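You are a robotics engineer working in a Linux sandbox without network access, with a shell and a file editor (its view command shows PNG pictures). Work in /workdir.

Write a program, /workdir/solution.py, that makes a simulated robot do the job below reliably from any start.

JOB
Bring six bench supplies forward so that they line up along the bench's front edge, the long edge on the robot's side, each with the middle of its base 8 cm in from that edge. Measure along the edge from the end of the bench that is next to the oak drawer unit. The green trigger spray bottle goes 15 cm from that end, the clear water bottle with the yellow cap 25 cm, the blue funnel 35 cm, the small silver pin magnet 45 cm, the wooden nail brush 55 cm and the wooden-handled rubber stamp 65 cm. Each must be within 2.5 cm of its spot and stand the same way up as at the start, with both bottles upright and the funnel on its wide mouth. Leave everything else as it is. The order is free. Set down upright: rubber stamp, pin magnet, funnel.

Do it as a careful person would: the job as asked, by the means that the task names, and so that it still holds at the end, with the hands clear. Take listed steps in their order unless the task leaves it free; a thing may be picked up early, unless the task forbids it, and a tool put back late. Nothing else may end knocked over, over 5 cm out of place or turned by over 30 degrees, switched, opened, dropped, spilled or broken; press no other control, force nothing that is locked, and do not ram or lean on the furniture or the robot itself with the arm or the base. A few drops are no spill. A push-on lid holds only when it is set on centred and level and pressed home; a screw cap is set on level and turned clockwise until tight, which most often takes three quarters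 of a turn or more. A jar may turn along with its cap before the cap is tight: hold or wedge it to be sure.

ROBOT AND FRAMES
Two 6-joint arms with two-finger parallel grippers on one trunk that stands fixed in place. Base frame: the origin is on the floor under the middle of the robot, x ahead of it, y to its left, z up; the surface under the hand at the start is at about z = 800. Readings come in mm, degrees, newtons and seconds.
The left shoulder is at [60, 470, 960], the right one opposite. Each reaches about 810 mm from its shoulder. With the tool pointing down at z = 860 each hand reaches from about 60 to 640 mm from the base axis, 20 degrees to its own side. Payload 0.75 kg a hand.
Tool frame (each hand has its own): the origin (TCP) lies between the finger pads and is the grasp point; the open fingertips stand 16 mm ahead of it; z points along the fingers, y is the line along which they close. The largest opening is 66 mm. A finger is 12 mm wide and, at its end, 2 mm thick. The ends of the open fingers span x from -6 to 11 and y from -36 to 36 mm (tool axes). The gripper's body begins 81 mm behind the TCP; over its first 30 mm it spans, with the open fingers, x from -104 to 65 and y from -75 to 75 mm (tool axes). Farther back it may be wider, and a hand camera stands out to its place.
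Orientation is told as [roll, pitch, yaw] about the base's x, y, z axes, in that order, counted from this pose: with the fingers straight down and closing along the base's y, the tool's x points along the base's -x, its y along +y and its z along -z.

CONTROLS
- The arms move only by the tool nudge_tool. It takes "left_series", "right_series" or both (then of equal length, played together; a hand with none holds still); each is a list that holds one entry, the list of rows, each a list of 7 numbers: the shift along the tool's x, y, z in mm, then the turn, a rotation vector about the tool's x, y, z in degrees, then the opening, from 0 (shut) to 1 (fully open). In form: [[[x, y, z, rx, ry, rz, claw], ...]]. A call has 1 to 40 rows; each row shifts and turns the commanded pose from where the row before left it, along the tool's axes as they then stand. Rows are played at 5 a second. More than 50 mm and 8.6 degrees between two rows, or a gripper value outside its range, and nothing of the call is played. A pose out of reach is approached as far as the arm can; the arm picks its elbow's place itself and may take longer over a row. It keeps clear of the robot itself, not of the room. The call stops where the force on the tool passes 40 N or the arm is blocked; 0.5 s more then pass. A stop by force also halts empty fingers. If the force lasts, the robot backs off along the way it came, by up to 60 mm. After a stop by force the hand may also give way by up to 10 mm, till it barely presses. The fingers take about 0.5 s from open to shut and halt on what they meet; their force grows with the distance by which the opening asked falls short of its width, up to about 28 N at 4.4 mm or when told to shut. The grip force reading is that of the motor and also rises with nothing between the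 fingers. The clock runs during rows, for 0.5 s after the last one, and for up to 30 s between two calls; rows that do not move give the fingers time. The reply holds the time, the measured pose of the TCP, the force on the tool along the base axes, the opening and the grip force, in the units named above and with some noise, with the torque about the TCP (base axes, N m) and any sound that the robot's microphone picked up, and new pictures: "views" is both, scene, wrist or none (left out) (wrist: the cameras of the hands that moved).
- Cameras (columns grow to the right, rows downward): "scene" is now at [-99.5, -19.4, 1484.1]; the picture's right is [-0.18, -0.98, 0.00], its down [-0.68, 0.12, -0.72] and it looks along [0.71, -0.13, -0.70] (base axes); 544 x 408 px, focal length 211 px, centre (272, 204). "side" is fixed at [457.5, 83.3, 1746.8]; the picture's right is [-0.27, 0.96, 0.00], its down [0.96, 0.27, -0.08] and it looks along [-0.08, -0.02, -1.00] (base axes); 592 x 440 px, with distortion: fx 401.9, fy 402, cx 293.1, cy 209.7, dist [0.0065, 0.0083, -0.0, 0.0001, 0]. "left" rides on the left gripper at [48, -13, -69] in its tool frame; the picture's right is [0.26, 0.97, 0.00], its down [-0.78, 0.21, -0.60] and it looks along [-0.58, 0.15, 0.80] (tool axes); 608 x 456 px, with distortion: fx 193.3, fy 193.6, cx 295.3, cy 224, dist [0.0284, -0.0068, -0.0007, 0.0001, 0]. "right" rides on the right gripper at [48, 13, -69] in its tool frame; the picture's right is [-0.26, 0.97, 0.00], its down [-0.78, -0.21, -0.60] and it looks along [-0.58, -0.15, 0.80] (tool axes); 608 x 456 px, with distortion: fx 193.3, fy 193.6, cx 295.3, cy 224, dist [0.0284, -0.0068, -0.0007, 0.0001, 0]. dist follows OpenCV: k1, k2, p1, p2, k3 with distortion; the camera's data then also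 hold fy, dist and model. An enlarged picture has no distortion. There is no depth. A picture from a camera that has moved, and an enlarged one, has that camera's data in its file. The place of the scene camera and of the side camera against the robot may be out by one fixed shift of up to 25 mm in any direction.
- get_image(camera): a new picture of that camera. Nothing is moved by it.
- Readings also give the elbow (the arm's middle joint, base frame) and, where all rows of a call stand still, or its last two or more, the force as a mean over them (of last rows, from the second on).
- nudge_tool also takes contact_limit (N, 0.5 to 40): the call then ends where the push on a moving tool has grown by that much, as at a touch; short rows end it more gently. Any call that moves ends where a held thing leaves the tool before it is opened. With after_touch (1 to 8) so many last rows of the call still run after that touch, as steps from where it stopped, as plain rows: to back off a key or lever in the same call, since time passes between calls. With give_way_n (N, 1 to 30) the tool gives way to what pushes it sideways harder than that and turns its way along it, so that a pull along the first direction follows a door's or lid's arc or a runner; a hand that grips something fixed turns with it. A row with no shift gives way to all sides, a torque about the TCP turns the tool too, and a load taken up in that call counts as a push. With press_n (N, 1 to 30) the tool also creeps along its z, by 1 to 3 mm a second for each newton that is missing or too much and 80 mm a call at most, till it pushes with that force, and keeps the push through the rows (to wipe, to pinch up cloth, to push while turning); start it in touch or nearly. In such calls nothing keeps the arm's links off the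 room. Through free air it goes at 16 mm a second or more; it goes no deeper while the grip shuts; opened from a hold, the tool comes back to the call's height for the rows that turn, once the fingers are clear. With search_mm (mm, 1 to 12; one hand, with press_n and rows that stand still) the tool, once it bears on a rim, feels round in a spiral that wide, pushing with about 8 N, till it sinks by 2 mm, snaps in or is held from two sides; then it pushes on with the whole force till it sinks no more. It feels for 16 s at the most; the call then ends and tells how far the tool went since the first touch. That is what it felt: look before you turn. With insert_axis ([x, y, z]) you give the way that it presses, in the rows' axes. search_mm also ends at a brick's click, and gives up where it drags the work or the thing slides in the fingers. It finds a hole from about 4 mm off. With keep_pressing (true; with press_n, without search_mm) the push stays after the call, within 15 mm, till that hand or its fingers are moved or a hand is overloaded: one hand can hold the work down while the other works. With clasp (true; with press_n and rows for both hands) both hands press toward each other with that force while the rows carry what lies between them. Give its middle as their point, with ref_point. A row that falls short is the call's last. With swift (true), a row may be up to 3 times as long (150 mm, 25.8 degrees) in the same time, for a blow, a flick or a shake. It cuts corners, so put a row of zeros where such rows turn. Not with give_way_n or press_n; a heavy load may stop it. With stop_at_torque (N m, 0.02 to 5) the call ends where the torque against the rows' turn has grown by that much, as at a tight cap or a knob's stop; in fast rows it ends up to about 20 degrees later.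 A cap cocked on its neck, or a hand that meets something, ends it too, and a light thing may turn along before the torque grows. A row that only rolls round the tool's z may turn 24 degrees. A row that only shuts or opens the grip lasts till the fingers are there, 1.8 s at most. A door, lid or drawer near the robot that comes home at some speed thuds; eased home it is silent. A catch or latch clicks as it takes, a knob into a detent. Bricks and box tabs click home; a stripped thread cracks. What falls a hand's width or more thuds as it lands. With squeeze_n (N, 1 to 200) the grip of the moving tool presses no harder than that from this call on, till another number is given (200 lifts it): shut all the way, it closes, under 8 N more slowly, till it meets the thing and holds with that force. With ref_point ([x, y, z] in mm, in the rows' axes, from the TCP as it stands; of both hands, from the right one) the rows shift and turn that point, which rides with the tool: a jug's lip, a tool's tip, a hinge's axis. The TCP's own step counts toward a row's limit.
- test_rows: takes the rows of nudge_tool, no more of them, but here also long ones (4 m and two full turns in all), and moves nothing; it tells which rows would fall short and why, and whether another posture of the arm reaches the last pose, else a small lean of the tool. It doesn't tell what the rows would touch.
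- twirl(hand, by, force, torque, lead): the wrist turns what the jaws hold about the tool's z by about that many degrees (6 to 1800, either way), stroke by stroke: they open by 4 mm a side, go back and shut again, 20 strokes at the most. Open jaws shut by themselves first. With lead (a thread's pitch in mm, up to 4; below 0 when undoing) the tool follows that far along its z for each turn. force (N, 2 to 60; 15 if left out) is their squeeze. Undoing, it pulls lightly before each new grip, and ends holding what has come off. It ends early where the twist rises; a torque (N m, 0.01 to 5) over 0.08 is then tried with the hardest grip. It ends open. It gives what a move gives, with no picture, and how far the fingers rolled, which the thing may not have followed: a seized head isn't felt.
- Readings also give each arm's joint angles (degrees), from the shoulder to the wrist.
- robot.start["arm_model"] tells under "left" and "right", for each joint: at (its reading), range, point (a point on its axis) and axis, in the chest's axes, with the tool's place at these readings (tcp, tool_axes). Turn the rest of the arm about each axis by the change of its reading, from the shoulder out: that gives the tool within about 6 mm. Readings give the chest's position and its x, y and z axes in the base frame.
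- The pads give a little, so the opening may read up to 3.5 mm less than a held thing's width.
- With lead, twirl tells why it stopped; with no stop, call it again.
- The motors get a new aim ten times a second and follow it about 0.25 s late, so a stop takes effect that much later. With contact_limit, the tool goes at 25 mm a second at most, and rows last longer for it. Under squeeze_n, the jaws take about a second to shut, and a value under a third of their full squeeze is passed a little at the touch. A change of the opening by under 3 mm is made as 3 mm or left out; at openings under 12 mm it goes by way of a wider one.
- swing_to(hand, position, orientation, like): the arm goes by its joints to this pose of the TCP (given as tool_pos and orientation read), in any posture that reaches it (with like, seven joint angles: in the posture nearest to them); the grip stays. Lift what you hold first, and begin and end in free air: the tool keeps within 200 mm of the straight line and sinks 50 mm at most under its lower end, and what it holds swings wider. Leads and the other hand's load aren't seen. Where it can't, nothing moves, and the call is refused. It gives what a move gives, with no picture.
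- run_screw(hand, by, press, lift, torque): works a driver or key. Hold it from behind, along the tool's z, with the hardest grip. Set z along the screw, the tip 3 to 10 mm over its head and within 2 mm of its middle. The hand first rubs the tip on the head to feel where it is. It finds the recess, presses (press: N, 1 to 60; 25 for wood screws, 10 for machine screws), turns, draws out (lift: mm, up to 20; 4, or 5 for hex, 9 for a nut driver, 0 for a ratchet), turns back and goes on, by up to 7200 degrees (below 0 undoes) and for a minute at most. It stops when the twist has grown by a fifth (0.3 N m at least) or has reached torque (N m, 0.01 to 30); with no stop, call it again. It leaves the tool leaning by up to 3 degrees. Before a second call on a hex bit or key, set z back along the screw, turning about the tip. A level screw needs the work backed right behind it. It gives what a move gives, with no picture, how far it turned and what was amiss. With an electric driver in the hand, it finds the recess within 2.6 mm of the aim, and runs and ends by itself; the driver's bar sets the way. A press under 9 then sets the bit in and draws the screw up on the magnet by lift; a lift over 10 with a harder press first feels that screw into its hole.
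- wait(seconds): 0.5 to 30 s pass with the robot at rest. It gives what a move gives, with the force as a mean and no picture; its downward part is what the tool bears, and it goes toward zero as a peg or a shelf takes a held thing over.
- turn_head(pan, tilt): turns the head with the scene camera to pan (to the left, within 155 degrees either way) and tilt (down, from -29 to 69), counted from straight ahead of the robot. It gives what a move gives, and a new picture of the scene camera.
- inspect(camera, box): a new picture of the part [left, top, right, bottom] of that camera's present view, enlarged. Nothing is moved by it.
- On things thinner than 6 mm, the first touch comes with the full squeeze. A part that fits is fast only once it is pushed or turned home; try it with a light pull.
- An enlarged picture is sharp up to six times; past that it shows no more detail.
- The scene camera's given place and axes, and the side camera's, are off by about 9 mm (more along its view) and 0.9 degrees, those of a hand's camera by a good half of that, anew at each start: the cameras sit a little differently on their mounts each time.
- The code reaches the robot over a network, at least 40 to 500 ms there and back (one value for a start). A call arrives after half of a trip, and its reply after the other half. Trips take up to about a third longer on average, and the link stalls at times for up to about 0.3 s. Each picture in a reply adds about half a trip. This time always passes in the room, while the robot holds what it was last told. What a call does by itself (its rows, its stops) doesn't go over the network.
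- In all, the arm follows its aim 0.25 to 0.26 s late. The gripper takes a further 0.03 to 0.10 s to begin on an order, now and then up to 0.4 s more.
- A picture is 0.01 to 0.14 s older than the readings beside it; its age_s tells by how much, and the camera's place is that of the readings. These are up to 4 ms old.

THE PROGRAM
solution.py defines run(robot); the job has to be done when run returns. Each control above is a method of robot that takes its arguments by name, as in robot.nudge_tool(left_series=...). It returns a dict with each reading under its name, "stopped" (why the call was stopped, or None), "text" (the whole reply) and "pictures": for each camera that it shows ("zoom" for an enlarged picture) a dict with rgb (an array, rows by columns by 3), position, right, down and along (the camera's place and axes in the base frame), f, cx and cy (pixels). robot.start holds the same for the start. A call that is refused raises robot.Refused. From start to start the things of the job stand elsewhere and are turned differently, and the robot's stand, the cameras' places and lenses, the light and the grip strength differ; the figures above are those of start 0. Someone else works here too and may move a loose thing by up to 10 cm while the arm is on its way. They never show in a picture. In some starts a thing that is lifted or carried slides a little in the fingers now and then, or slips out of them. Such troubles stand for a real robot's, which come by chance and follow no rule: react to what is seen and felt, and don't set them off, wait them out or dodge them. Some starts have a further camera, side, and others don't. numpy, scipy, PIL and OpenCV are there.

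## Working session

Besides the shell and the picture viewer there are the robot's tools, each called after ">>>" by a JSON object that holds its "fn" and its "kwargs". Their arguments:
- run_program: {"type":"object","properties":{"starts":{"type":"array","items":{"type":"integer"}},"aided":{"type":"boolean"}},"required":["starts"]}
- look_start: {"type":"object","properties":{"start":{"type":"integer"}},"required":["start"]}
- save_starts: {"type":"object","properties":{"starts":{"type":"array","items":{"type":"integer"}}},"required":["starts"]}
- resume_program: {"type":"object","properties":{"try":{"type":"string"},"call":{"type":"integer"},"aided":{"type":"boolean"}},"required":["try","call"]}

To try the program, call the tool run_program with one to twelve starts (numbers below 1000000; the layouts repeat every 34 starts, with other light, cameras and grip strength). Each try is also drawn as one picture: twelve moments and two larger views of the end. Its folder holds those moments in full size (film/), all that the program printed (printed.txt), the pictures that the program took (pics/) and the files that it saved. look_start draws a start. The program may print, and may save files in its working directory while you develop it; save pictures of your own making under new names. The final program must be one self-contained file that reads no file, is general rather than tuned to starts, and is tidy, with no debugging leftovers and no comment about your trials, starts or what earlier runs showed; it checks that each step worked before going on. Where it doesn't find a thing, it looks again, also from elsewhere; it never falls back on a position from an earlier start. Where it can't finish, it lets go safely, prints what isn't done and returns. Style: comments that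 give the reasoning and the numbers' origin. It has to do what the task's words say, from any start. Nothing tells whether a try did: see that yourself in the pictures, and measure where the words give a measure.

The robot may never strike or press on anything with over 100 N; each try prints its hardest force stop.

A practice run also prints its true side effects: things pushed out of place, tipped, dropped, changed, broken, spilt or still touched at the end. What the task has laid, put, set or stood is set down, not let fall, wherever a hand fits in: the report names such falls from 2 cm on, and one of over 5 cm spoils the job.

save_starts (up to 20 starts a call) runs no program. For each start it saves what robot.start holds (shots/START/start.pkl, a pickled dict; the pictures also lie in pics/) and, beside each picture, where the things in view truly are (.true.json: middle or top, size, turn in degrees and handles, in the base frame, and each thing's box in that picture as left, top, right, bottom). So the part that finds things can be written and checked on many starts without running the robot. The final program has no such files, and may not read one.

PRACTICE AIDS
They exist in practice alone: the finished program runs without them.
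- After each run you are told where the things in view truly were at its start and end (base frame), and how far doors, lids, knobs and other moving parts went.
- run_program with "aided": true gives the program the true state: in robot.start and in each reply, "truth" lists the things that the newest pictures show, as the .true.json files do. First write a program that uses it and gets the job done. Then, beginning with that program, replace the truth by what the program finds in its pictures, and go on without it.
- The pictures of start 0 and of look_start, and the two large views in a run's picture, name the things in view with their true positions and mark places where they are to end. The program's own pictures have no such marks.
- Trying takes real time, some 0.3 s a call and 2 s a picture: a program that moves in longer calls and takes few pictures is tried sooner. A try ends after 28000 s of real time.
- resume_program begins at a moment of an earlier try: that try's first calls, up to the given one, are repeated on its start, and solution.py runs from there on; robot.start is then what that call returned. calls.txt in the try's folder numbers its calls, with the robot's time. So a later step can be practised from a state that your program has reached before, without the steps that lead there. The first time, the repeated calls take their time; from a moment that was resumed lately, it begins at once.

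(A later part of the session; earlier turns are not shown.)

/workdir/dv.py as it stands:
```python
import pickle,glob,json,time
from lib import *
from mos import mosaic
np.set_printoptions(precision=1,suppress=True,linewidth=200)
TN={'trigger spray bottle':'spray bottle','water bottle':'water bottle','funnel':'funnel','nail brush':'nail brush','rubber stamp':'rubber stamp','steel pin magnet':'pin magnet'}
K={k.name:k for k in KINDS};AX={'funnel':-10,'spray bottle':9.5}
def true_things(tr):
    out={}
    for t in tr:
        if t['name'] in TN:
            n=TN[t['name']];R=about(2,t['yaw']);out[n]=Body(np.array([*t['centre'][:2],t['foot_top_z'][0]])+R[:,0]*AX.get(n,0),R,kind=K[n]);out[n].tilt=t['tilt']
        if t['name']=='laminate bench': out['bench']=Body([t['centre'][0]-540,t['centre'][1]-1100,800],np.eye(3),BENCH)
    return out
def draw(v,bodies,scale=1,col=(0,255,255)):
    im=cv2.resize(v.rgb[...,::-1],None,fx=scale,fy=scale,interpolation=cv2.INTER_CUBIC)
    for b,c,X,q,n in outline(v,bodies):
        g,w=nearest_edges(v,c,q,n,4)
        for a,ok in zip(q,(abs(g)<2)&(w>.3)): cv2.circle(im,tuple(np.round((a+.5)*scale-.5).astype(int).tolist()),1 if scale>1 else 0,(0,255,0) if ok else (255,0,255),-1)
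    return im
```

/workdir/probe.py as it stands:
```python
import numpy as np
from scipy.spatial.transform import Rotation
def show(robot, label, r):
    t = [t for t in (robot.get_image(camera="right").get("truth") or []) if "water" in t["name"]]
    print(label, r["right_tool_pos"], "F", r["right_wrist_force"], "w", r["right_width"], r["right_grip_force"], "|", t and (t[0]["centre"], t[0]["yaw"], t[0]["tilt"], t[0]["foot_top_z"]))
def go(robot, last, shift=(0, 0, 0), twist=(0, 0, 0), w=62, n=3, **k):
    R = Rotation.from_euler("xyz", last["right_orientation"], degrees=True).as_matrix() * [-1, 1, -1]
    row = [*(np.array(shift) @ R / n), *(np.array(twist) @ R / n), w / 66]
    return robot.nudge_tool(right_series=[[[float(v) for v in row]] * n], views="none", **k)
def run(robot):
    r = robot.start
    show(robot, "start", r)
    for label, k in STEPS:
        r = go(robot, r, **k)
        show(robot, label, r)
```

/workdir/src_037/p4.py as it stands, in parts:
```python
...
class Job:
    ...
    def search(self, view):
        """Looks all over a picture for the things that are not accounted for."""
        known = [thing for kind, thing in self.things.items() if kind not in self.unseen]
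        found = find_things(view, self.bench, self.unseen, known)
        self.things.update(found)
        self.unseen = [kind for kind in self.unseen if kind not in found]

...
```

```bash
cd /workdir && cat src/p1.py
```

```text
# ------------------------------------------------------------------ pictures

def likeness(logs, colour):
    """How much each pixel looks like a colour, 0 to 1, from the logarithms of red, green, blue.

    Ratios of the channels do not change with brightness.  The limits lie between the values of
    the thing and those of the red-brown bench, with room for the cameras' colour casts.
    """
    red, green, blue = logs
    a, b = red - green, green - blue
    if colour == "blue":
        return ramp(b, -0.1, -0.3) * ramp(a, 0.05, -0.1)
    if colour == "green":
        return ramp(a, -0.05, -0.25) * ramp(b, 0, 0.15)
    if colour == "yellow":
        pale = 1 - 0.75 * ramp(green, 5.35, 5.55)       # overexposure washes the colour out
        hue = ramp((b - a) / pale, 0.15, 0.35) * ramp(a, -0.2, -0.05) * ramp(a, 0.5, 0.35) * ramp(green, 3.6, 4.0)
        return np.maximum(hue, 0.5 * ramp(green, 5.36, 5.46) * ramp(a, 0.2, 0.1))       # glare may be yellow or not
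    if colour == "orange":
        return ramp(b - a, 0.05, 0.25) * ramp(a, 0, 0.1) * ramp(b, 0.35, 0.5)
    if colour == "wood":
        warm = np.maximum(ramp(b, 0.05, 0.14), 0.8 * ramp(green, 5.45, 5.53))      # or washed out
        return warm * ramp(a - b, 0.2, 0.05) * ramp(a, 0.5, 0.4) * ramp(a, -0.13, -0.06) * ramp(green, 4.2, 4.7)
    if colour == "white":
        return ramp(np.hypot(a, b), 0.25, 0.12) * ramp(green, 4.6, 5)
    if colour == "steel":
        return ramp(abs(a + b), 0.6, 0.15)      # greyer still than the sheen on the bench
    if colour == "clear":
        return ramp(abs(a + b), 0.6, 0.3)
    if colour == "finger":
        return ramp(green, 4.9, 4.6) * np.maximum(ramp(a, 0.45, 0.3), ramp(red, 4.3, 4.0))
    bench = ramp(a, 0.3, 0.45) * ramp(a - b, -0.2, 0.0)
    if colour == "top":     # a falls by about 0.2 to the plate's front face, and again to the floor
        usual = np.median(a[bench > 0.9]) if bench.max() > 0.9 else 0.6
        return ramp(a, usual - 0.36, usual - 0.02)
    return bench


def camera_of(picture):
    axes = np.array([picture["right"], picture["down"], picture["along"]], float).T
    return Body(picture["position"], turn(vector_of(axes)))


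class View:
    """A picture without distortion, from a camera that rides on a carrier at a mount.

    The riders, in the carrier's axes, move with the camera and hide what lies behind them.
    """

    def __init__(self, picture, carrier, mount=ORIGIN, riders=()):
        self.carrier, self.mount, self.riders = carrier, mount, riders
        self.rgb, self.f = np.ascontiguousarray(picture["rgb"]), picture["f"]
        self.centre = np.array([picture["cx"], picture["cy"]]) - 0.5
        if picture.get("dist") is not None:
            lens = [np.array([[self.f, 0, self.centre[0]], [0, fy, self.centre[1]], [0, 0, 1]])
                    for fy in (picture["fy"], self.f)]
            self.rgb = cv2.undistort(self.rgb, lens[0], np.array(picture["dist"], float), None, lens[1])
        self.size = np.array(self.rgb.shape[1::-1])
        self.logs = cv2.split(np.log(cv2.GaussianBlur(self.rgb.astype(np.float32), (0, 0), 0.7) + 10))
        self.maps = {}

    @property
    def camera(self):
        return self.carrier.carry(self.mount)

    def colour(self, name):
        if name not in self.maps:
            self.maps[name] = likeness(self.logs, name)
        return self.maps[name]

    def project(self, points):
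        """Pixels and depths of points of the map."""
        camera = self.camera
        c = (points - camera.p) @ camera.R
        return c[..., :2] / np.maximum(c[..., 2:], 5) * self.f + self.centre, c[..., 2]

    def on_level(self, pixels, z):
        """Where the rays through pixels meet the level z."""
        camera = self.camera
        rays = np.insert((np.asarray(pixels, float) - self.centre) / self.f, 2, 1, axis=-1) @ camera.R.T
        return camera.p + rays * (z - camera.p[2]) / np.minimum(rays[..., 2:], -1e-3)

    def pick(self, image, pixels):
        """The values of an image at pixels; those outside take the border's."""
        at = np.clip(np.round(pixels).astype(int), 0, self.size - 1)
        return image[at[..., 1], at[..., 0]]

    def inside(self, pixels, border=5):
        return ((pixels > border) & (pixels < self.size - 1 - border)).all(-1)


def stitch(tiles):
    """One picture from enlarged tiles of the same view."""
    corners = -np.array([(tile["cx"], tile["cy"]) for tile in tiles])
    origin = corners.min(0)
    at = np.round(corners - origin).astype(int)
    h, w = tiles[0]["rgb"].shape[:2]
    rgb = np.zeros((at[:, 1].max() + h, at[:, 0].max() + w, 3), np.uint8)
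    for tile, (x, y) in zip(tiles, at):
        rgb[y:y + h, x:x + w] = tile["rgb"]
    return dict(tiles[0], rgb=rgb, cx=-origin[0], cy=-origin[1])


# ------------------------------------------------------------------ fitting outlines

def render(view, bodies):
    """The parts in view, far ones first, and an image of their numbers (255: none)."""
    drawn = []
    for body in list(bodies) + [view.carrier.carry(rider) for rider in view.riders]:
        for colour, corners in body.parts:
            colour, points = colour if body in bodies else None, body.place(corners)
            pixels, depth = view.project(points)
            if depth.min() > 8:
                hull = cv2.convexHull(pixels.astype(np.float32), returnPoints=False)[:, 0]
                distance = np.inf if colour == "top" else depth.mean()
                drawn.append((distance, body, colour, points[hull], pixels[hull], depth[hull]))
    drawn.sort(key=lambda part: -part[0])
    labels = np.full(view.size[::-1], 255, np.uint8)
    for number, part in enumerate(drawn):
        cv2.fillConvexPoly(labels, np.round(part[4] * 8).astype(np.int32), number, 8, 3)
    return drawn, labels


def outline(view, bodies, wanted=None, step=3.0):
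    """Samples of the visible outlines: (body, colour, points, pixels, outward normals) per part."""
    drawn, labels = render(view, bodies)
    found = []
    for number, (_, body, colour, points, pixels, depth) in enumerate(drawn):
        if colour is None or (wanted is not None and body not in wanted):
            continue
        sides = np.roll(pixels, -1, 0) - pixels
        lengths = np.linalg.norm(sides, axis=1)
        ends = np.r_[0, np.cumsum(lengths)]
        s = np.arange(step / 2, ends[-1], step)
        i = np.searchsorted(ends, s, "right") - 1
        j, t = (i + 1) % len(pixels), (s - ends[i]) / lengths[i]
        at = pixels[i] + sides[i] * t[:, None]
        normals = np.c_[sides[i, 1], -sides[i, 0]] / lengths[i, None]
        t = (t / depth[j] / (t / depth[j] + (1 - t) / depth[i]))[:, None]     # perspective
        on = points[i] * (1 - t) + points[j] * t
        # An edge shows only where its own part lies inside, and nothing nearer or alike outside.
        own, masks = np.zeros(256, bool), np.zeros(256, bool)
        for other, part in enumerate(drawn):
            own[other] = part[2] == colour and part[1] is body
            masks[other] = part[2] == colour or other > number
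        keep = view.inside(at) & own[view.pick(labels, at - 2 * normals)]
        for out in (2, 4):
            keep &= ~masks[view.pick(labels, at + out * normals)]
        local = (on - body.p) @ body.R
        if colour == "top":             # only the front edge and the end are edges of the bench
            keep &= (local[:, 0] < 1) | (local[:, 1] < 1)
        if colour == "finger":          # the wedge's back runs into the rest of the finger
            keep &= local[:, 2] > -45
        if keep.any():
            found.append((body, colour, on[keep], at[keep], normals[keep]))
    return found


def nearest_edges(view, colour, pixels, normals, reach):
    """For each sample: how far out the colour ends in the picture, and how clearly (0 to 1)."""
    s = np.arange(-reach - 4, reach + 4.5)
    line = (pixels[:, None] + s[:, None] * normals[:, None]).astype(np.float32)
    like, rgb = (cv2.remap(image, line, None, cv2.INTER_LINEAR, borderMode=cv2.BORDER_REPLICATE)
                 .astype(np.float32) for image in (view.colour(colour), view.rgb))
    i, row = np.arange(3, len(s) - 3), np.arange(len(pixels))
    drop = np.clip(sum(like[:, i - k] - like[:, i + k] for k in (1, 2, 3)) / 3, 0, 1)
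    slope = np.linalg.norm(rgb[:, i + 1] - rgb[:, i - 1] + (rgb[:, i + 2] - rgb[:, i - 2]) / 2, axis=2)
    merit = drop * np.sqrt(slope) * (1 - 0.4 * (s[i] / (reach + 1)) ** 2)
    best = merit[:, 1:-1].argmax(1) + 1
    for _ in range(2):      # the colour picks the edge; the steepest slope places it
        here = slope[row, best]
        best += np.where(slope[row, best + 1] > here, 1, np.where(slope[row, best - 1] > here, -1, 0))
        best = np.clip(best, 1, len(i) - 2)
    low, mid, high = (slope[row, best + k] for k in (-1, 0, 1))
    fraction = np.clip((high - low) / 2 / np.maximum(2 * mid - low - high, 1e-3), -0.7, 0.7)
    return s[i][best] + fraction, np.clip(2 * drop[row, best], 0, 1) * ramp(mid, 10, 40)


def best_shift(view, samples, radius):
    """The shift in the picture that best lays outlines on their colours, and its mean merit."""
    if not samples:
        return np.zeros(2), 0.0
    steps = np.linspace(-radius, radius, 2 * int(min(radius / 1.5, 20)) + 1)
    shifts = np.stack(np.meshgrid(steps, steps), -1).reshape(-1, 2)
    thin = 1 + sum(len(part[3]) for part in samples) // 150
    merit, count = np.zeros(len(shifts)), 0
    for _, colour, _, pixels, normals in samples:
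        at, out = pixels[::thin] + shifts[:, None], normals[::thin]
        for gap in (2, 4):
            like = view.colour(colour)
            merit += (view.pick(like, at - gap * out) - view.pick(like, at + gap * out)).sum(1)
            count += len(out)
    merit *= 1 - 0.15 * (shifts ** 2).sum(1) / radius ** 2
    return shifts[merit.argmax()], merit.max() / count


def fit(scenes, loose, reaches=(8, 5, 3, 3), shift=None, expected=None):
    """Moves the loose bodies and carriers {body: covariance} till the outlines meet the pictures.

    Each scene is a view and the bodies in it.  It is a robust Gauss-Newton fit that searches ever
    less far (reaches, px); with shift, a first step follows that shift of the picture.  Returns
    the remaining covariances.
    """
    slots = {body: slice(6 * k, 6 * k + 6) for k, body in enumerate(loose)}
    before = [(expected or {}).get(body, body).copy() for body in loose]
    prior = np.zeros((6 * len(loose),) * 2)
    for body, slot in slots.items():
        prior[slot, slot] = np.linalg.inv(loose[body])
    normal = prior
    for reach in ((None,) if shift is not None else ()) + tuple(reaches):
        rows, gaps, weights = [], [], []
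        for view, bodies in scenes:
            camera = view.camera
            wanted = None if view.carrier in slots else slots
            for body, colour, points, pixels, normals in outline(view, bodies, wanted):
                gap, weight = (nearest_edges(view, colour, pixels, normals, reach) if reach
                               else (normals @ shift, np.full(len(pixels), 0.1)))
                c = (points - camera.p) @ camera.R
                g = np.c_[normals, -(normals * c[:, :2]).sum(1) / c[:, 2]] * view.f / c[:, 2:] @ camera.R.T
                row = np.zeros((len(g), len(prior)))
                for mover, sign in ((body, 1), (view.carrier, -1)):
                    if mover in slots:
                        row[:, slots[mover]] = sign * np.c_[g, np.cross(points - mover.p, g)]
                # Neighbouring samples err alike, so a long outline counts for less per sample.
                rows.append(row), gaps.append(gap), weights.append(weight * 8 / (len(g) + 20))
        if not rows:
            break
        A, gap, weight = np.vstack(rows), np.concatenate(gaps), np.concatenate(weights)
        pull = prior @ np.concatenate([body.offset_from(old) for body, old in zip(loose, before)])
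        x = np.zeros(len(prior))
        for scale in (reach, reach / 2, max(reach / 4, 1.2)) if reach else (1e3,):
            w = weight / (1 + ((gap - A @ x) / scale) ** 2) ** 2
            normal = A.T @ (A * w[:, None]) + prior
            x = np.linalg.solve(normal, A.T @ (w * gap) - pull)
        for body, slot in slots.items():
            body.p, body.R = body.p + x[slot][:3], turn(x[slot][3:]) @ body.R
    covariance = np.linalg.inv(normal)
    return {body: covariance[slot, slot] for body, slot in slots.items()}


def agreement(view, bodies, body):
    """The share of a body's visible outline that the picture bears out, and the samples' number."""
    good = [np.zeros(0)]
    for _, colour, _, pixels, normals in outline(view, bodies, [body], 2.0):
        gap, weight = nearest_edges(view, colour, pixels, normals, 4)
        good.append(ramp(weight, 0.1, 0.5) * ramp(abs(gap), 3.0, 1.2))
    good = np.concatenate(good)
    return good.sum() / (len(good) + 3), len(good)


def filling(view, bodies, body):
    """The shares of a body's visible area that show its own colours and bare bench; the area."""
    drawn, labels = render(view, bodies)
    own, bare, area = 0.0, 0.0, 1.0
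    for number, (_, owner, colour, _, pixels, _) in enumerate(drawn):
        if owner is body and colour not in (None, "clear"):
            (x0, y0), (x1, y1) = np.maximum([pixels.min(0), pixels.max(0) + 1], 0).astype(int)
            box = np.s_[y0:y1, x0:x1]
            mask = labels[box] == number
            own += view.colour(colour)[box][mask].sum()
            bare += view.colour("bench")[box][mask].sum()
            area += mask.sum()
    return own / area, bare / area, area


# ------------------------------------------------------------------ finding the bench and the things

STANDING = spread([15, 15, 0], [0, 0, 20])      # a thing on the bench can only slide and turn
FIELD = np.array([[10, 10], [540, 900]])        # the part of the bench that the arms can reach


def rim(points, axis, levels):
    """The least coordinate on one axis of those points that lie at each level of the other."""
    return np.array([points[abs(points[:, 1 - axis] - level) < 3, axis].min(initial=1e4) for level in levels])


def snap_edge(view, bench, axis, edge):
    """Shifts the bench along one of its axes to where its colour begins most clearly on an edge."""
    shifts, way = np.arange(-45, 46.0), bench.R[:, axis]
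    pixels = view.project(bench.place(np.array(edge)) + shifts[:, None, None] * way)[0]
    level = view.pick(view.colour("top"), pixels).mean(1)
    bench.p += way * shifts[3:-3][(level[6:] - level[:-6]).argmax()]


def find_bench(view):
    """The bench's corner next to the drawer unit, from the largest red-brown patch; or None."""
    mask = (cv2.GaussianBlur(view.colour("top"), (0, 0), 2) > 0.55).astype(np.uint8)
    _, labels, stats, _ = cv2.connectedComponentsWithStats(cv2.morphologyEx(mask, cv2.MORPH_OPEN, np.ones((7, 7))))
    if len(stats) < 2:
        return None
    pixels = np.argwhere(labels[::2, ::2] == 1 + stats[1:, cv2.CC_STAT_AREA].argmax())[:, ::-1] * 2
    patch = view.on_level(pixels, TOP)
    # Sheen and grain fray the patch, so each edge is laid through the middle of many points of its rim.
    near, steps = patch[(patch[:, 0] + patch[:, 1]).argmin()], np.arange(40, 640, 30)
    front = rim(patch - near, 0, steps)
    R = about(2, np.degrees(np.median(np.arctan2(front[:10] - front[10:], steps[10:] - steps[:10]))))
    corner = [np.median(rim((patch - near) @ R, axis, steps[:count])) for axis, count in ((0, 20), (1, 12))]
    bench = Body(near + R[:, :2] @ corner, R, BENCH)
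    fit([(view, [bench])], {bench: spread([20, 20, 0], [0, 0, 3])}, (20, 12, 8))
    # The line found may be either edge of the plate's front face: lay both on the picture at once.
    snap_edge(view, bench, 0, [(0, y, z) for y in range(30, 600, 3) for z in (0, -PLATE)])
    snap_edge(view, bench, 1, [(x, 0, 0) for x in range(30, 400, 3)])
    fit([(view, [bench])], {bench: spread([5, 5, 0], [0, 0, 1])}, (6, 4))
    return bench


def edges_agree(view, bench):
    """Whether the picture bears out both the front edge and the end, each on its own."""
    edges = [Body(bench.p, bench.R, squares) for squares in (FRONT_SQUARES, END_SQUARES)]
    return min(agreement(view, [edge], edge)[0] for edge in edges) > 0.35


def in_field(bench, points):
    local = ((points - bench.p) @ bench.R)[..., :2]
    return ((local > FIELD[0]) & (local < FIELD[1])).all(-1)


def cloud(things):
    """The surface points of things, and one far below the bench so that there is always one."""
    return np.vstack([[0, 0, 0]] + [thing.points for thing in things])


def gap_between(points, others):
    return cKDTree(others).query(points)[0].min()


def credit(view, others, thing):
    """0 to 1: how well a thing at this pose explains the picture; a hidden part earns little."""
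    share, seen = agreement(view, others + [thing], thing)
    whole = sum(len(part[3]) for part in outline(view, [thing], step=2.0))
    own = filling(view, others + [thing], thing)[0]
    return share * ramp(own, 0.1, 0.6) * ramp(seen / max(whole, 1), 0.1, 0.55)


def colour_peaks(view, bench, kind, others, count=10):
    """Pixels where a patch like the first part of a thing lies that no other thing accounts for."""
    colour, corners = kind.parts[0]
    depth = view.project(bench.place(FIELD.mean(0) @ np.eye(2, 3)))[1]
    width = np.sort(np.ptp(corners, axis=0))[1:].mean() * view.f / max(depth, 200)
    like, (drawn, labels) = view.colour(colour).copy(), render(view, others)
    for number, (_, _, own, *_) in enumerate(drawn):
        mask = labels == number
        like[mask] *= 1 - view.colour(own)[mask] if own else 0
    small = cv2.resize(like, None, fx=0.5, fy=0.5, interpolation=cv2.INTER_AREA)
    blob = cv2.GaussianBlur(small, (0, 0), width / 8) - cv2.GaussianBlur(small, (0, 0), width / 2.5)
    peaks = np.argwhere((blob == cv2.dilate(blob, np.ones((int(width / 3) | 1,) * 2))) & (blob > 0.05))
    peaks = peaks[np.argsort(-blob[tuple(peaks.T)])][:, ::-1] * 2 + 0.5
    return peaks[in_field(bench, view.on_level(peaks, TOP + corners[:, 2].mean()))][:count], width


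def best_turn(view, others, thing):
    """Turns a thing on its spot till it covers most of its own colours and least of any other."""
    def merit(R):
        turned = Body(thing.p, R, kind=thing.kind)
        own, _, area = filling(view, others + [turned], turned)
        return area * (own - 0.5)
    thing.R = max(about(2, np.arange(0, max(thing.kind.period, 1), 12)) @ thing.R, key=merit)


def refit(view, others, thing, radius, freedom):
    """A thing as it fits best within radius pixels of where it is expected, and its credit."""
    seen = thing.copy()
    shift = best_shift(view, outline(view, others + [seen], [seen]), radius)[0]
    fit([(view, others + [seen])], {seen: freedom}, (6, 4, 3), shift)
    return seen, credit(view, others, seen)


def sunk(view, others, thing):
    """How far below its believed place a picture clearly shows a thing that hangs in the fingers."""
    drops, credits = (0, 8, 16, 24, 32), []
    for drop in drops:
        lower = Body(thing.p - drop * UP, thing.R, kind=thing.kind)
        fit([(view, others + [lower])], {lower: spread(2.5, 1.5)}, (5, 3))
        credits.append(credit(view, others, lower))
    return drops[np.argmax(credits)] if max(credits) > max(credits[0] + 0.2, 0.4) else 0


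def find_thing(view, bench, kind, others):
    """The best pose of a thing in a picture and its credit: every colour patch, at every turn."""
    peaks, width = colour_peaks(view, bench, kind, others, 25 if kind.parts[0][0] == "steel" else 8)
    middle = kind.parts[0][1].mean(0)
    guesses = []
    for peak, yaw in itertools.product(peaks, np.arange(0, max(kind.period, 1), 22.5)):
        R = bench.R @ about(2, yaw)
        thing = Body(view.on_level(peak, TOP + middle[2]) - R @ middle, R, kind=kind)
        shift, merit = best_shift(view, outline(view, [thing]), max(width / 2.5, 6))
        guesses.append((merit, thing, shift))
    best, best_credit = None, 0.0
    for _, thing, shift in sorted(guesses, key=lambda guess: -guess[0])[:8]:
        fit([(view, others + [thing])], {thing: STANDING}, (6, 4, 3), shift)
        earned = credit(view, others, thing)
        if earned > best_credit and gap_between(thing.points, cloud(others)) > 3:
            best, best_credit = thing, earned
    if best:
        best_turn(view, others, best)
        fit([(view, others + [best])], {best: STANDING}, (4, 3))
        best_credit = credit(view, others, best)
    return best, best_credit


def find_clutter(view, bench, things):
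    """Points above the parts of the bench that show neither bare wood nor one of the six things."""
    known = cv2.dilate((render(view, things)[1] < 255).astype(np.uint8), np.ones((21, 21)))
    foreign = ((cv2.GaussianBlur(view.colour("bench"), (0, 0), 2) < 0.3) & (known == 0)).astype(np.uint8)
    foreign = cv2.morphologyEx(foreign, cv2.MORPH_OPEN, np.ones((13, 13)))
    grid = bench.place(np.mgrid[20:FIELD[1, 0]:15, 20:FIELD[1, 1]:15, 0:1].reshape(3, -1).T)
    pixels = view.project(grid)[0]
    feet = grid[view.inside(pixels) & (view.pick(foreign, pixels) > 0)]
    return np.vstack([[0, 0, 0], feet + 25 * UP, feet + 55 * UP])       # as high as the trays


def find_things(view, bench, kinds, known):
    """{kind: thing} for those found.  A second round knows which things hide or touch which."""
    found = {}
    for kind in 2 * list(kinds):
        others = list(known) + [thing for thing in found.values() if thing.kind is not kind]
        before = credit(view, others, found[kind]) if kind in found else 0
        if before < 0.8:
            thing, earned = find_thing(view, bench, kind, others)
            if earned > max(kind.least, before):
                found[kind] = thing
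    return found


def find_all(view, bench):
    """Finds the things; their known sizes and the bench's square corner correct the camera's place."""
    told = {view.carrier: view.carrier.copy()}
    for _ in range(2):      # what a misplaced camera has let slip is found the second time
        things = find_things(view, bench, KINDS, [])
        bodies = [bench, *things.values()]
        loose = {body: spread([30, 30, 0], [0, 0, 20]) for body in bodies}
        fit([(view, bodies)], {view.carrier: spread(15, 0.7), **loose}, (8, 6, 4, 3, 3), expected=told)
    return things
```

```bash
cd /workdir && python3 - <<'E'
import glob,re
import numpy as np
aim={'spray':145,'water':247,'funne':356,'rubbe':650,'nail ':550,'pin m':453}
for f in sorted(glob.glob('runs/*/dev.txt')):
    mv=None;bad=False;buf=[]
    for l in open(f):
        if l.startswith('MOVE'):
            mv=l.split(' ',2)[2][:5];bad=False;buf=[]
        buf.append(l)
        if 'TROUBLE' in l: bad=True
        if l.startswith('survey') and mv:
            m=re.search(re.escape(mv)+r' \[\s*(-?\d+)\s+(-?\d+)\]',l)
            if m and not bad:
                e=np.array([int(m[1])-80,int(m[2])-aim[mv]])
                if 12<=np.hypot(*e)<30: print(f,e); print(''.join(x[:230].rstrip()+'\n' for x in [buf[0]]+buf[-5:-1]))
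            mv=None
E
cat lg.py; cat ed.py
```

```text
runs/008_start3/dev.txt [19  1]
MOVE@141 t222 pin magnet left [512.5 261.8 823.  -80.    0. ] -> [356.6  90.  853.  -90.    0. ] cost 1.4
  gripped w 21.0 miss [-1.3  1.3 -1. ]
     settle 4.0: 10.0 -> 3.5 in 1
  look@157 l d [ 0.2  0.1 -0.3] [0.1 0.  0.1] agree - 0.2 0.4 0.0 0.1 0.4  held d[-1.   0.2  0.9] lean1.7 z28.1 w21.0 true e[ 0.7 -0.3] z30.0 lean1
!! call 160 stopped in row 17 (left hand): the held thing left the tool; the commanded pose is now the measured one []

runs/012_start618/dev.txt [ 6 15]
MOVE@130 t222 funnel left [682.4 190.1 900.  -50.   60. ] -> [ 384.    65.5  930.  -110.    60. ] cost 4.1
  look@151 l d [ 0.  -0.2  0.4] [ 0. -0. -0.] agree 0.9 - 0.8 0.9 - -  held d[1.9 0.1 2.3] lean4.1 z28.4 w11.6 true e[ -3.7 -10.7] z0.0 lean1
     settle 2.0: 3.5 -> 1.7 in 2
     settle 2.0: 14.5 -> 1.0 in 3
  down@159 z -1.7 calls 6

runs/018_start1025/dev.txt [  4 -19]
MOVE@122 t205 water bottle left [ 566.6  -22.  1007.   -20.    70. ] -> [ 366.3 -118.9 1037.   -20.    70. ] cost 2.8
  look@152 l d [-0.1  0.2 -0. ] [ 0.1 -0.   0. ] agree 0.6 0.6 1.0 - - -  held d[-2.8  0.  -0.2] lean4.7 z30.6 w27.6 true None
     settle 2.0: 9.1 -> 11.9 in 5
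     settle 2.0: 7.8 -> 9.9 in 5
  down@166 z 12.2 calls 8

runs/018_start1025/dev.txt [-3 13]
MOVE@244 t384 spray bottle right [ 639.1 -181.5 1008.    70.    80. ] -> [ 366.3 -217.9 1038.   110.    80. ] cost 11.3
  look@260 r d [-0.1 -0.   0.2] [-0. -0. -0.] agree - - - - - -  held d[ 0.5  0.2 -0.2] lean2.5 z27.1 w24.2 true None
  look@264 r d [-0.5 -0.5 -1.1] [-0.2 -0.1  0. ] agree - - - - 0.5 -  held d[0.4 0.2 0.3] lean3.1 z27.6 w24.0 true None
  look@266 r d [-0.  -0.2 -0.4] [-0.1 -0.1  0. ] agree - - - - 0.4 -  held d[-0.   0.3  0. ] lean2.2 z28.8 w24.0 true None
  down@269 z -1.1 calls 3

runs/018_start1037/dev.txt [  5 -16]
MOVE@218 t400 water bottle left [ 630.5    5.6 1007.   -20.    80. ] -> [ 363.2  -63.1 1037.    10.    80. ] cost 12.7
  look@244 l d [0.9 1.2 1.1] [ 0.8 -1.2 -0. ] agree - - 0.3 - - -  held d[0.2 0.  0. ] lean1.4 z29.2 w27.6 true None
     settle 2.0: 3.8 -> 5.5 in 5
     settle 2.0: 5.2 -> 10.1 in 5
  down@256 z 0.4 calls 7

runs/018_start1048/dev.txt [-1 17]
MOVE@190 t306 spray bottle right [ 629.7 -152.3 1008.    70.    80. ] -> [ 345.3 -248.8 1038.   110.    80. ] cost 10.2
  look@215 r d [-0.8 -0.4 -0.9] [-0.2  0.1  0. ] agree - - 0.5 - - -  held d[ 1.2 -0.1 -0.1] lean1.6 z29.8 w23.7 true None
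     settle 2.0: 2.8 -> 1.1 in 1
     settle 2.0: 2.5 -> 1.7 in 1
  down@219 z 4.4 calls 3

import resource;resource.setrlimit(resource.RLIMIT_DATA,(1500<<20,)*2)
from dv import *
import sys
def load(d):
    f=glob.glob(f'runs/{d}/log.pkl' if '_' in d else f'runs/{d}*/log.pkl')[0];L,V=pickle.load(open(f,'rb'))
    files=sorted([x for x in glob.glob(f[:-7]+'pics/*.png') if '/000_' not in x],key=lambda x:int(x.split('/')[-1].split('_')[0]))
    for k,a,r in L[1:]:
        for p in (r.get('pictures') or {}).values(): p['file']=files.pop(0) if files else None
    return L,V
def pic(r,k=None):
    p=r['pictures'][k] if k else list(r['pictures'].values())[0]
    return dict(p,rgb=cv2.imread(p['file'])[...,::-1].copy())
def wview(L,V,n):
    _,p,R,mp,mR,w,bs,held,q=[v for v in V if v[0]==n][0]
    B=[Body(p_,R_,kind=K[k]) if k else Body(p_,R_,BENCH) for k,p_,R_ in bs];tool=Body(p,R)
    v=View(pic(L[n][2]),tool,Body(mp,mR));F=[tool.carry(f) for f in fingers(w)]
    if held: B.append(tool.carry(Body(held[1],held[2],kind=K[held[0]])))
    return v,B,F
def show(d,ns,cols=3,scale=1):
    L,V=load(d);ims=[]
    for n in ns:
        v,B,F=wview(L,V,n);ims.append(draw(v,B+F))
    mosaic(ims,cols,'v/a.png',scale,ns)
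def qof(r,h):
    j=r[h+'_joint angles'];s=1 if h=='right' else -1
    return np.array([s*j[0],j[1],j[3],s*j[4],j[5],s*j[6]])
if __name__=='__main__': show(sys.argv[1],list(map(int,sys.argv[2:])))
def fpic(f):
    j={k:np.array(v) if isinstance(v,list) else v for k,v in json.load(open(f[:-4]+'.json')).items()};j['rgb']=cv2.imread(f)[...,::-1].copy();return j
def files(d): return sorted([x for x in glob.glob(f'runs/{d}/pics/*.png') if '/000_' not in x],key=lambda x:int(x.split('/')[-1].split('_')[0]))
def surveys(d):
    """lists of tile files of each 4x survey of a run"""
    out=[];run=[];f0=json.load(open(f'runs/{d}/pics/000_scene.json'))['f'] if glob.glob(f'runs/{d}/pics/000_scene.json') else 211
    for f in files(d)+['']:
        if 'zoom' in f and 3.3<json.load(open(f[:-4]+'.json'))['f']/f0<4.7: run.append(f)
        elif run: out.append(run);run=[]
    return out
def stitched(fs): return stitch([fpic(f) for f in fs])
def truth0(d):
    import tbl;return true_things(tbl.truth(int(d.split('start')[1])%34).values())
def sub(f,a,b,c=1):
    f='src/%s.py'%f if '.' not in f else f
    s=open(f).read();assert a in s,(f,a);open(f,'w').write(s.replace(a,b,c))
def between(f,a,b,new):
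    f='src/%s.py'%f if '.' not in f else f
    s=open(f).read();i=s.index(a);j=s.index(b,i);open(f,'w').write(s[:i]+new+s[j:])
```

```bash
cd /workdir && grep get_image runs/050_start9194/calls.txt | sed -n 6,8p && (cat probe.py; echo 'STEPS=[("down",dict(shift=(0,0,-8))),("off",dict(shift=(-15,-3,26),n=5)),("wait",dict(n=8))]') > solution.py
```

```text
150 219.7 s get_image
161 234.7 s get_image
165 239.6 s get_image
```

>>> {"fn": "resume_program", "kwargs": {"try": "035_start9194", "call": 98, "aided": true}}

```text
start 9194: the program ran to its end; ended at 161 s after 7 calls; force stops 0; side effects: none; picture: runs/056_start9194/film.png
truly, at the start (base frame, mm): nail brush middle [390.0, 12.0, 817.0], turned -90.0 degrees; laminate bench middle [810.0, 700.0, 400.0], turned -90.0 degrees; rubber stamp middle [676.0, 272.0, 839.0], turned -90.0 degrees; steel pin magnet middle [617.0, 253.0, 813.0], turned -26.0 degrees; trigger spray bottle middle [538.0, -265.0, 912.0], turned -90.0 degrees; water bottle middle [465.0, -112.0, 906.0], turned 179.0 degrees; funnel middle [650.0, 70.0, 862.0], turned -90.0 degrees; lid middle [465.0, -112.0, 1010.0], turned 179.0 degrees; spray bottle trigger middle [538.0, -234.0, 980.0], turned to -0.0 degrees (shut 0.0, open 20.0)
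truly, at the end (base frame, mm): nail brush middle [353.0, 147.0, 817.0], turned -90.0 degrees; laminate bench middle [810.0, 700.0, 400.0], turned -90.0 degrees; rubber stamp middle [676.0, 272.0, 839.0], turned -90.0 degrees; steel pin magnet middle [617.0, 253.0, 813.0], turned -26.0 degrees; trigger spray bottle middle [538.0, -265.0, 912.0], turned -90.0 degrees; water bottle middle [353.0, -131.0, 906.0], turned -173.0 degrees; funnel middle [650.0, 70.0, 862.0], turned -90.0 degrees; lid middle [353.0, -131.0, 1010.0], turned -173.0 degrees; spray bottle trigger middle [538.0, -234.0, 980.0], turned to -0.0 degrees (shut 0.0, open 20.0); big amethyst cluster middle [612.0, 477.0, 829.0], turned -90.0 degrees; pale amethyst middle [659.0, 459.0, 829.0], turned -90.0 degrees; long dark amethyst middle [655.0, 509.0, 824.0], turned -90.0 degrees; small dark amethyst middle [683.0, 451.0, 818.0], turned -90.0 degrees; measuring jug middle [750.0, -270.0, 872.0], turned -90.0 degrees
truly, parts that move: spray bottle trigger turns from 0 (shut) to 20 (open) degrees: -0 at the start, -0 to -0 on the way, -0 at the end
start [363.4, -152.7, 1005.4] F [2.2, 3.4, 2.8] w 61.8 0.2 | ([354.0, -132.0, 907.0], -173.0, 1, [800.0, 1014.0])
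down [359.6, -152.8, 994.8] F [1.0, 1.6, 7.5] w 61.8 0.1 | ([354.0, -132.0, 907.0], -173.0, 1, [800.0, 1014.0])
off [345.5, -156.6, 1000.4] F [1.5, -0.7, -10.0] w 61.5 0.1 | ([353.0, -131.0, 906.0], -173.0, 0, [800.0, 1013.0])
wait [345.7, -156.0, 1002.0] F [1.4, 1.4, -8.5] w 61.5 0.1 | ([353.0, -131.0, 906.0], -173.0, 0, [800.0, 1013.0])
```

>>> {"fn": "resume_program", "kwargs": {"try": "051_start9194", "call": 725, "aided": true}}

```text
start 9194: the program ran to its end; ended at 1012 s after 7 calls; force stops 0; side effects: water bottle is still touched; water bottle/cap is still touched; picture: runs/057_start9194/film.png
truly, at the start (base frame, mm): nail brush middle [390.0, 12.0, 817.0], turned -90.0 degrees; laminate bench middle [810.0, 700.0, 400.0], turned -90.0 degrees; rubber stamp middle [676.0, 272.0, 839.0], turned -90.0 degrees; steel pin magnet middle [617.0, 253.0, 813.0], turned -26.0 degrees; trigger spray bottle middle [538.0, -265.0, 912.0], turned -90.0 degrees; water bottle middle [465.0, -112.0, 906.0], turned 179.0 degrees; funnel middle [650.0, 70.0, 862.0], turned -90.0 degrees; lid middle [465.0, -112.0, 1010.0], turned 179.0 degrees; spray bottle trigger middle [538.0, -234.0, 980.0], turned to -0.0 degrees (shut 0.0, open 20.0)
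truly, at the end (base frame, mm): nail brush middle [353.0, 147.0, 817.0], turned -90.0 degrees; laminate bench middle [810.0, 700.0, 400.0], turned -90.0 degrees; rubber stamp middle [676.0, 272.0, 839.0], turned -90.0 degrees; steel pin magnet middle [617.0, 253.0, 813.0], turned -26.0 degrees; trigger spray bottle middle [538.0, -265.0, 912.0], turned -90.0 degrees; water bottle middle [444.0, -64.0, 908.0], turned -171.0 degrees; funnel middle [650.0, 70.0, 862.0], turned -90.0 degrees; lid middle [445.0, -74.0, 1012.0], turned -171.0 degrees; spray bottle trigger middle [538.0, -234.0, 980.0], turned to -0.0 degrees (shut 0.0, open 20.0); measuring jug middle [750.0, -270.0, 872.0], turned -90.0 degrees; big amethyst cluster middle [612.0, 477.0, 829.0], turned -90.0 degrees; pale amethyst middle [659.0, 459.0, 829.0], turned -90.0 degrees; long dark amethyst middle [655.0, 509.0, 824.0], turned -90.0 degrees; small dark amethyst middle [683.0, 451.0, 818.0], turned -90.0 degrees
truly, parts that move: spray bottle trigger turns from 0 (shut) to 20 (open) degrees: -0 at the start, -0 to -0 on the way, -0 at the end
start [461.3, -90.5, 1005.3] F [4.7, 5.4, 0.1] w 61.5 0.2 | ([453.0, -71.0, 907.0], -171.0, 1, [800.0, 1014.0])
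down [461.7, -90.3, 1000.7] F [10.1, 12.3, 5.0] w 61.5 0.1 | ([453.0, -70.0, 907.0], -171.0, 1, [800.0, 1014.0])
off [448.7, -92.8, 1008.1] F [14.6, 17.4, -3.4] w 61.5 0.0 | ([445.0, -64.0, 908.0], -171.0, 5, [799.0, 1017.0])
wait [448.1, -93.1, 1008.6] F [11.8, 14.5, -4.5] w 61.5 0.0 | ([444.0, -64.0, 908.0], -171.0, 5, [799.0, 1018.0])
```

```bash
cd /workdir && (cat probe.py; echo 'STEPS=[("off",dict(shift=(-15,-3,26),n=5)),("wait",dict(n=8))]') > solution.py
```

```text
(no output)
```

>>> {"fn": "resume_program", "kwargs": {"try": "051_start9194", "call": 725, "aided": true}}

```text
start 9194: the program ran to its end; ended at 1011 s after 5 calls; force stops 0; side effects: water bottle/cap is still touched; picture: runs/058_start9194/film.png
truly, at the start (base frame, mm): nail brush middle [390.0, 12.0, 817.0], turned -90.0 degrees; laminate bench middle [810.0, 700.0, 400.0], turned -90.0 degrees; rubber stamp middle [676.0, 272.0, 839.0], turned -90.0 degrees; steel pin magnet middle [617.0, 253.0, 813.0], turned -26.0 degrees; trigger spray bottle middle [538.0, -265.0, 912.0], turned -90.0 degrees; water bottle middle [465.0, -112.0, 906.0], turned 179.0 degrees; funnel middle [650.0, 70.0, 862.0], turned -90.0 degrees; lid middle [465.0, -112.0, 1010.0], turned 179.0 degrees; spray bottle trigger middle [538.0, -234.0, 980.0], turned to -0.0 degrees (shut 0.0, open 20.0)
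truly, at the end (base frame, mm): nail brush middle [353.0, 147.0, 817.0], turned -90.0 degrees; laminate bench middle [810.0, 700.0, 400.0], turned -90.0 degrees; rubber stamp middle [676.0, 272.0, 839.0], turned -90.0 degrees; steel pin magnet middle [617.0, 253.0, 813.0], turned -26.0 degrees; trigger spray bottle middle [538.0, -265.0, 912.0], turned -90.0 degrees; water bottle middle [445.0, -64.0, 915.0], turned -155.0 degrees; funnel middle [650.0, 70.0, 862.0], turned -90.0 degrees; lid middle [445.0, -76.0, 1017.0], turned -155.0 degrees; spray bottle trigger middle [538.0, -234.0, 980.0], turned to -0.0 degrees (shut 0.0, open 20.0); measuring jug middle [750.0, -270.0, 872.0], turned -90.0 degrees; big amethyst cluster middle [612.0, 477.0, 829.0], turned -90.0 degrees; pale amethyst middle [659.0, 459.0, 829.0], turned -90.0 degrees; long dark amethyst middle [655.0, 509.0, 824.0], turned -90.0 degrees; small dark amethyst middle [683.0, 451.0, 818.0], turned -90.0 degrees
truly, parts that move: spray bottle trigger turns from 0 (shut) to 20 (open) degrees: -0 at the start, -0 to -0 on the way, -0 at the end
start [461.3, -90.5, 1005.3] F [4.7, 5.4, 0.1] w 61.5 0.2 | ([453.0, -71.0, 907.0], -171.0, 1, [800.0, 1014.0])
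off [448.8, -93.6, 1014.2] F [10.8, 12.1, -6.7] w 61.5 0.1 | ([442.0, -66.0, 914.0], -155.0, 6, [805.0, 1023.0])
wait [448.4, -94.0, 1014.9] F [10.7, 12.1, -6.4] w 61.5 0.0 | ([443.0, -64.0, 915.0], -155.0, 7, [804.0, 1025.0])
```

```bash
cd /workdir && cp solution_037.py solution.py
```

```text
(no output)
```

```bash
cd /workdir && (cat probe.py; echo 'STEPS=[("shut",dict(w=0,squeeze_n=5)),("open",dict(squeeze_n=200)),("wait",dict(n=8))]*3') > solution.py
```

```text
(no output)
```

>>> {"fn": "resume_program", "kwargs": {"try": "051_start9194", "call": 725, "aided": true}}

```text
start 9194: the program ran to its end; ended at 1038 s after 19 calls; force stops 0; side effects: water bottle/cap is still touched; picture: runs/059_start9194/film.png
truly, at the start (base frame, mm): nail brush middle [390.0, 12.0, 817.0], turned -90.0 degrees; laminate bench middle [810.0, 700.0, 400.0], turned -90.0 degrees; rubber stamp middle [676.0, 272.0, 839.0], turned -90.0 degrees; steel pin magnet middle [617.0, 253.0, 813.0], turned -26.0 degrees; trigger spray bottle middle [538.0, -265.0, 912.0], turned -90.0 degrees; water bottle middle [465.0, -112.0, 906.0], turned 179.0 degrees; funnel middle [650.0, 70.0, 862.0], turned -90.0 degrees; lid middle [465.0, -112.0, 1010.0], turned 179.0 degrees; spray bottle trigger middle [538.0, -234.0, 980.0], turned to -0.0 degrees (shut 0.0, open 20.0)
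truly, at the end (base frame, mm): nail brush middle [353.0, 147.0, 817.0], turned -90.0 degrees; laminate bench middle [810.0, 700.0, 400.0], turned -90.0 degrees; rubber stamp middle [676.0, 272.0, 839.0], turned -90.0 degrees; steel pin magnet middle [617.0, 253.0, 813.0], turned -26.0 degrees; trigger spray bottle middle [538.0, -265.0, 912.0], turned -90.0 degrees; water bottle middle [455.0, -66.0, 907.0], turned -172.0 degrees; funnel middle [650.0, 70.0, 862.0], turned -90.0 degrees; lid middle [457.0, -71.0, 1011.0], turned -172.0 degrees; spray bottle trigger middle [538.0, -234.0, 980.0], turned to -0.0 degrees (shut 0.0, open 20.0); measuring jug middle [750.0, -270.0, 872.0], turned -90.0 degrees; big amethyst cluster middle [612.0, 477.0, 829.0], turned -90.0 degrees; pale amethyst middle [659.0, 459.0, 829.0], turned -90.0 degrees; long dark amethyst middle [655.0, 509.0, 824.0], turned -90.0 degrees; small dark amethyst middle [683.0, 451.0, 818.0], turned -90.0 degrees
truly, parts that move: spray bottle trigger turns from 0 (shut) to 20 (open) degrees: -0 at the start, -0 to -0 on the way, -0 at the end
start [461.3, -90.5, 1005.3] F [4.7, 5.4, 0.1] w 61.5 0.2 | ([453.0, -71.0, 907.0], -171.0, 1, [800.0, 1014.0])
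shut [462.0, -90.1, 1005.8] F [9.0, 12.2, 3.2] w 30.0 5.3 | ([455.0, -79.0, 908.0], -171.0, 5, [799.0, 1017.0])
open [461.7, -89.9, 1005.9] F [-2.3, -1.9, -2.0] w 62.1 0.0 | ([454.0, -67.0, 907.0], -172.0, 2, [800.0, 1015.0])
wait [461.7, -89.8, 1005.9] F [-0.9, -2.4, -1.5] w 62.1 0.1 | ([454.0, -67.0, 907.0], -172.0, 2, [800.0, 1015.0])
shut [461.7, -89.0, 1006.3] F [1.7, 3.1, 1.9] w 30.0 6.0 | ([456.0, -75.0, 908.0], -172.0, 7, [799.0, 1018.0])
open [461.4, -89.7, 1006.1] F [-5.8, -7.2, -4.5] w 62.1 0.1 | ([454.0, -66.0, 907.0], -172.0, 3, [800.0, 1015.0])
wait [461.3, -89.6, 1006.1] F [-4.0, -7.2, -4.7] w 62.1 0.3 | ([454.0, -66.0, 907.0], -172.0, 3, [800.0, 1015.0])
shut [461.8, -89.0, 1006.4] F [-0.3, 0.5, 0.7] w 30.0 7.0 | ([456.0, -74.0, 908.0], -172.0, 7, [799.0, 1018.0])
open [461.7, -89.0, 1006.2] F [4.0, 6.6, 3.4] w 62.1 0.1 | ([455.0, -66.0, 907.0], -172.0, 3, [799.0, 1016.0])
wait [461.7, -89.1, 1006.0] F [2.9, 3.9, 2.2] w 62.1 0.6 | ([455.0, -66.0, 907.0], -172.0, 3, [799.0, 1016.0])
```

>>> {"fn": "resume_program", "kwargs": {"try": "035_start9194", "call": 98, "aided": true}}

```text
start 9194: the program ran to its end; ended at 182 s after 19 calls; force stops 0; side effects: none; picture: runs/060_start9194/film.png
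truly, at the start (base frame, mm): nail brush middle [390.0, 12.0, 817.0], turned -90.0 degrees; laminate bench middle [810.0, 700.0, 400.0], turned -90.0 degrees; rubber stamp middle [676.0, 272.0, 839.0], turned -90.0 degrees; steel pin magnet middle [617.0, 253.0, 813.0], turned -26.0 degrees; trigger spray bottle middle [538.0, -265.0, 912.0], turned -90.0 degrees; water bottle middle [465.0, -112.0, 906.0], turned 179.0 degrees; funnel middle [650.0, 70.0, 862.0], turned -90.0 degrees; lid middle [465.0, -112.0, 1010.0], turned 179.0 degrees; spray bottle trigger middle [538.0, -234.0, 980.0], turned to -0.0 degrees (shut 0.0, open 20.0)
truly, at the end (base frame, mm): nail brush middle [353.0, 147.0, 817.0], turned -90.0 degrees; laminate bench middle [810.0, 700.0, 400.0], turned -90.0 degrees; rubber stamp middle [676.0, 272.0, 839.0], turned -90.0 degrees; steel pin magnet middle [617.0, 253.0, 813.0], turned -26.0 degrees; trigger spray bottle middle [538.0, -265.0, 912.0], turned -90.0 degrees; water bottle middle [357.0, -144.0, 906.0], turned -173.0 degrees; funnel middle [650.0, 70.0, 862.0], turned -90.0 degrees; lid middle [357.0, -144.0, 1010.0], turned -173.0 degrees; spray bottle trigger middle [538.0, -234.0, 980.0], turned to -0.0 degrees (shut 0.0, open 20.0); big amethyst cluster middle [612.0, 477.0, 829.0], turned -90.0 degrees; pale amethyst middle [659.0, 459.0, 829.0], turned -90.0 degrees; long dark amethyst middle [655.0, 509.0, 824.0], turned -90.0 degrees; measuring jug middle [750.0, -270.0, 872.0], turned -90.0 degrees; small dark amethyst middle [683.0, 451.0, 818.0], turned -90.0 degrees
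truly, parts that move: spray bottle trigger turns from 0 (shut) to 20 (open) degrees: -0 at the start, -0 to -0 on the way, -0 at the end
start [363.4, -152.7, 1005.4] F [2.2, 3.4, 2.8] w 61.8 0.2 | ([354.0, -132.0, 907.0], -173.0, 1, [800.0, 1014.0])
shut [362.3, -151.9, 1005.3] F [-2.7, -1.8, -2.4] w 28.8 6.0 | ([356.0, -142.0, 908.0], -172.0, 4, [799.0, 1016.0])
open [362.5, -151.7, 1005.2] F [1.2, 5.7, 2.6] w 61.8 0.0 | ([358.0, -153.0, 908.0], -173.0, 5, [799.0, 1017.0])
wait [362.6, -151.9, 1005.0] F [1.6, 4.5, 3.2] w 61.8 0.0 | ([357.0, -143.0, 906.0], -173.0, 0, [800.0, 1013.0])
shut [362.5, -152.6, 1005.1] F [-1.2, -4.0, -0.4] w 28.8 6.3 | ([357.0, -146.0, 907.0], -173.0, 1, [800.0, 1014.0])
open [362.6, -152.6, 1005.1] F [1.7, 4.2, 3.1] w 61.8 0.0 | ([357.0, -143.0, 907.0], -173.0, 0, [800.0, 1013.0])
wait [362.5, -152.6, 1004.9] F [1.6, 3.7, 2.4] w 61.8 0.1 | ([357.0, -144.0, 906.0], -173.0, 0, [800.0, 1013.0])
shut [362.2, -152.8, 1004.6] F [1.8, 1.6, 1.2] w 28.8 6.5 | ([357.0, -146.0, 907.0], -173.0, 1, [800.0, 1014.0])
open [362.2, -152.8, 1004.6] F [1.6, 2.2, 1.2] w 61.8 0.1 | ([357.0, -144.0, 906.0], -173.0, 0, [800.0, 1013.0])
wait [362.2, -152.8, 1004.6] F [1.1, 0.4, 0.4] w 61.8 0.1 | ([357.0, -144.0, 906.0], -173.0, 0, [800.0, 1013.0])
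```

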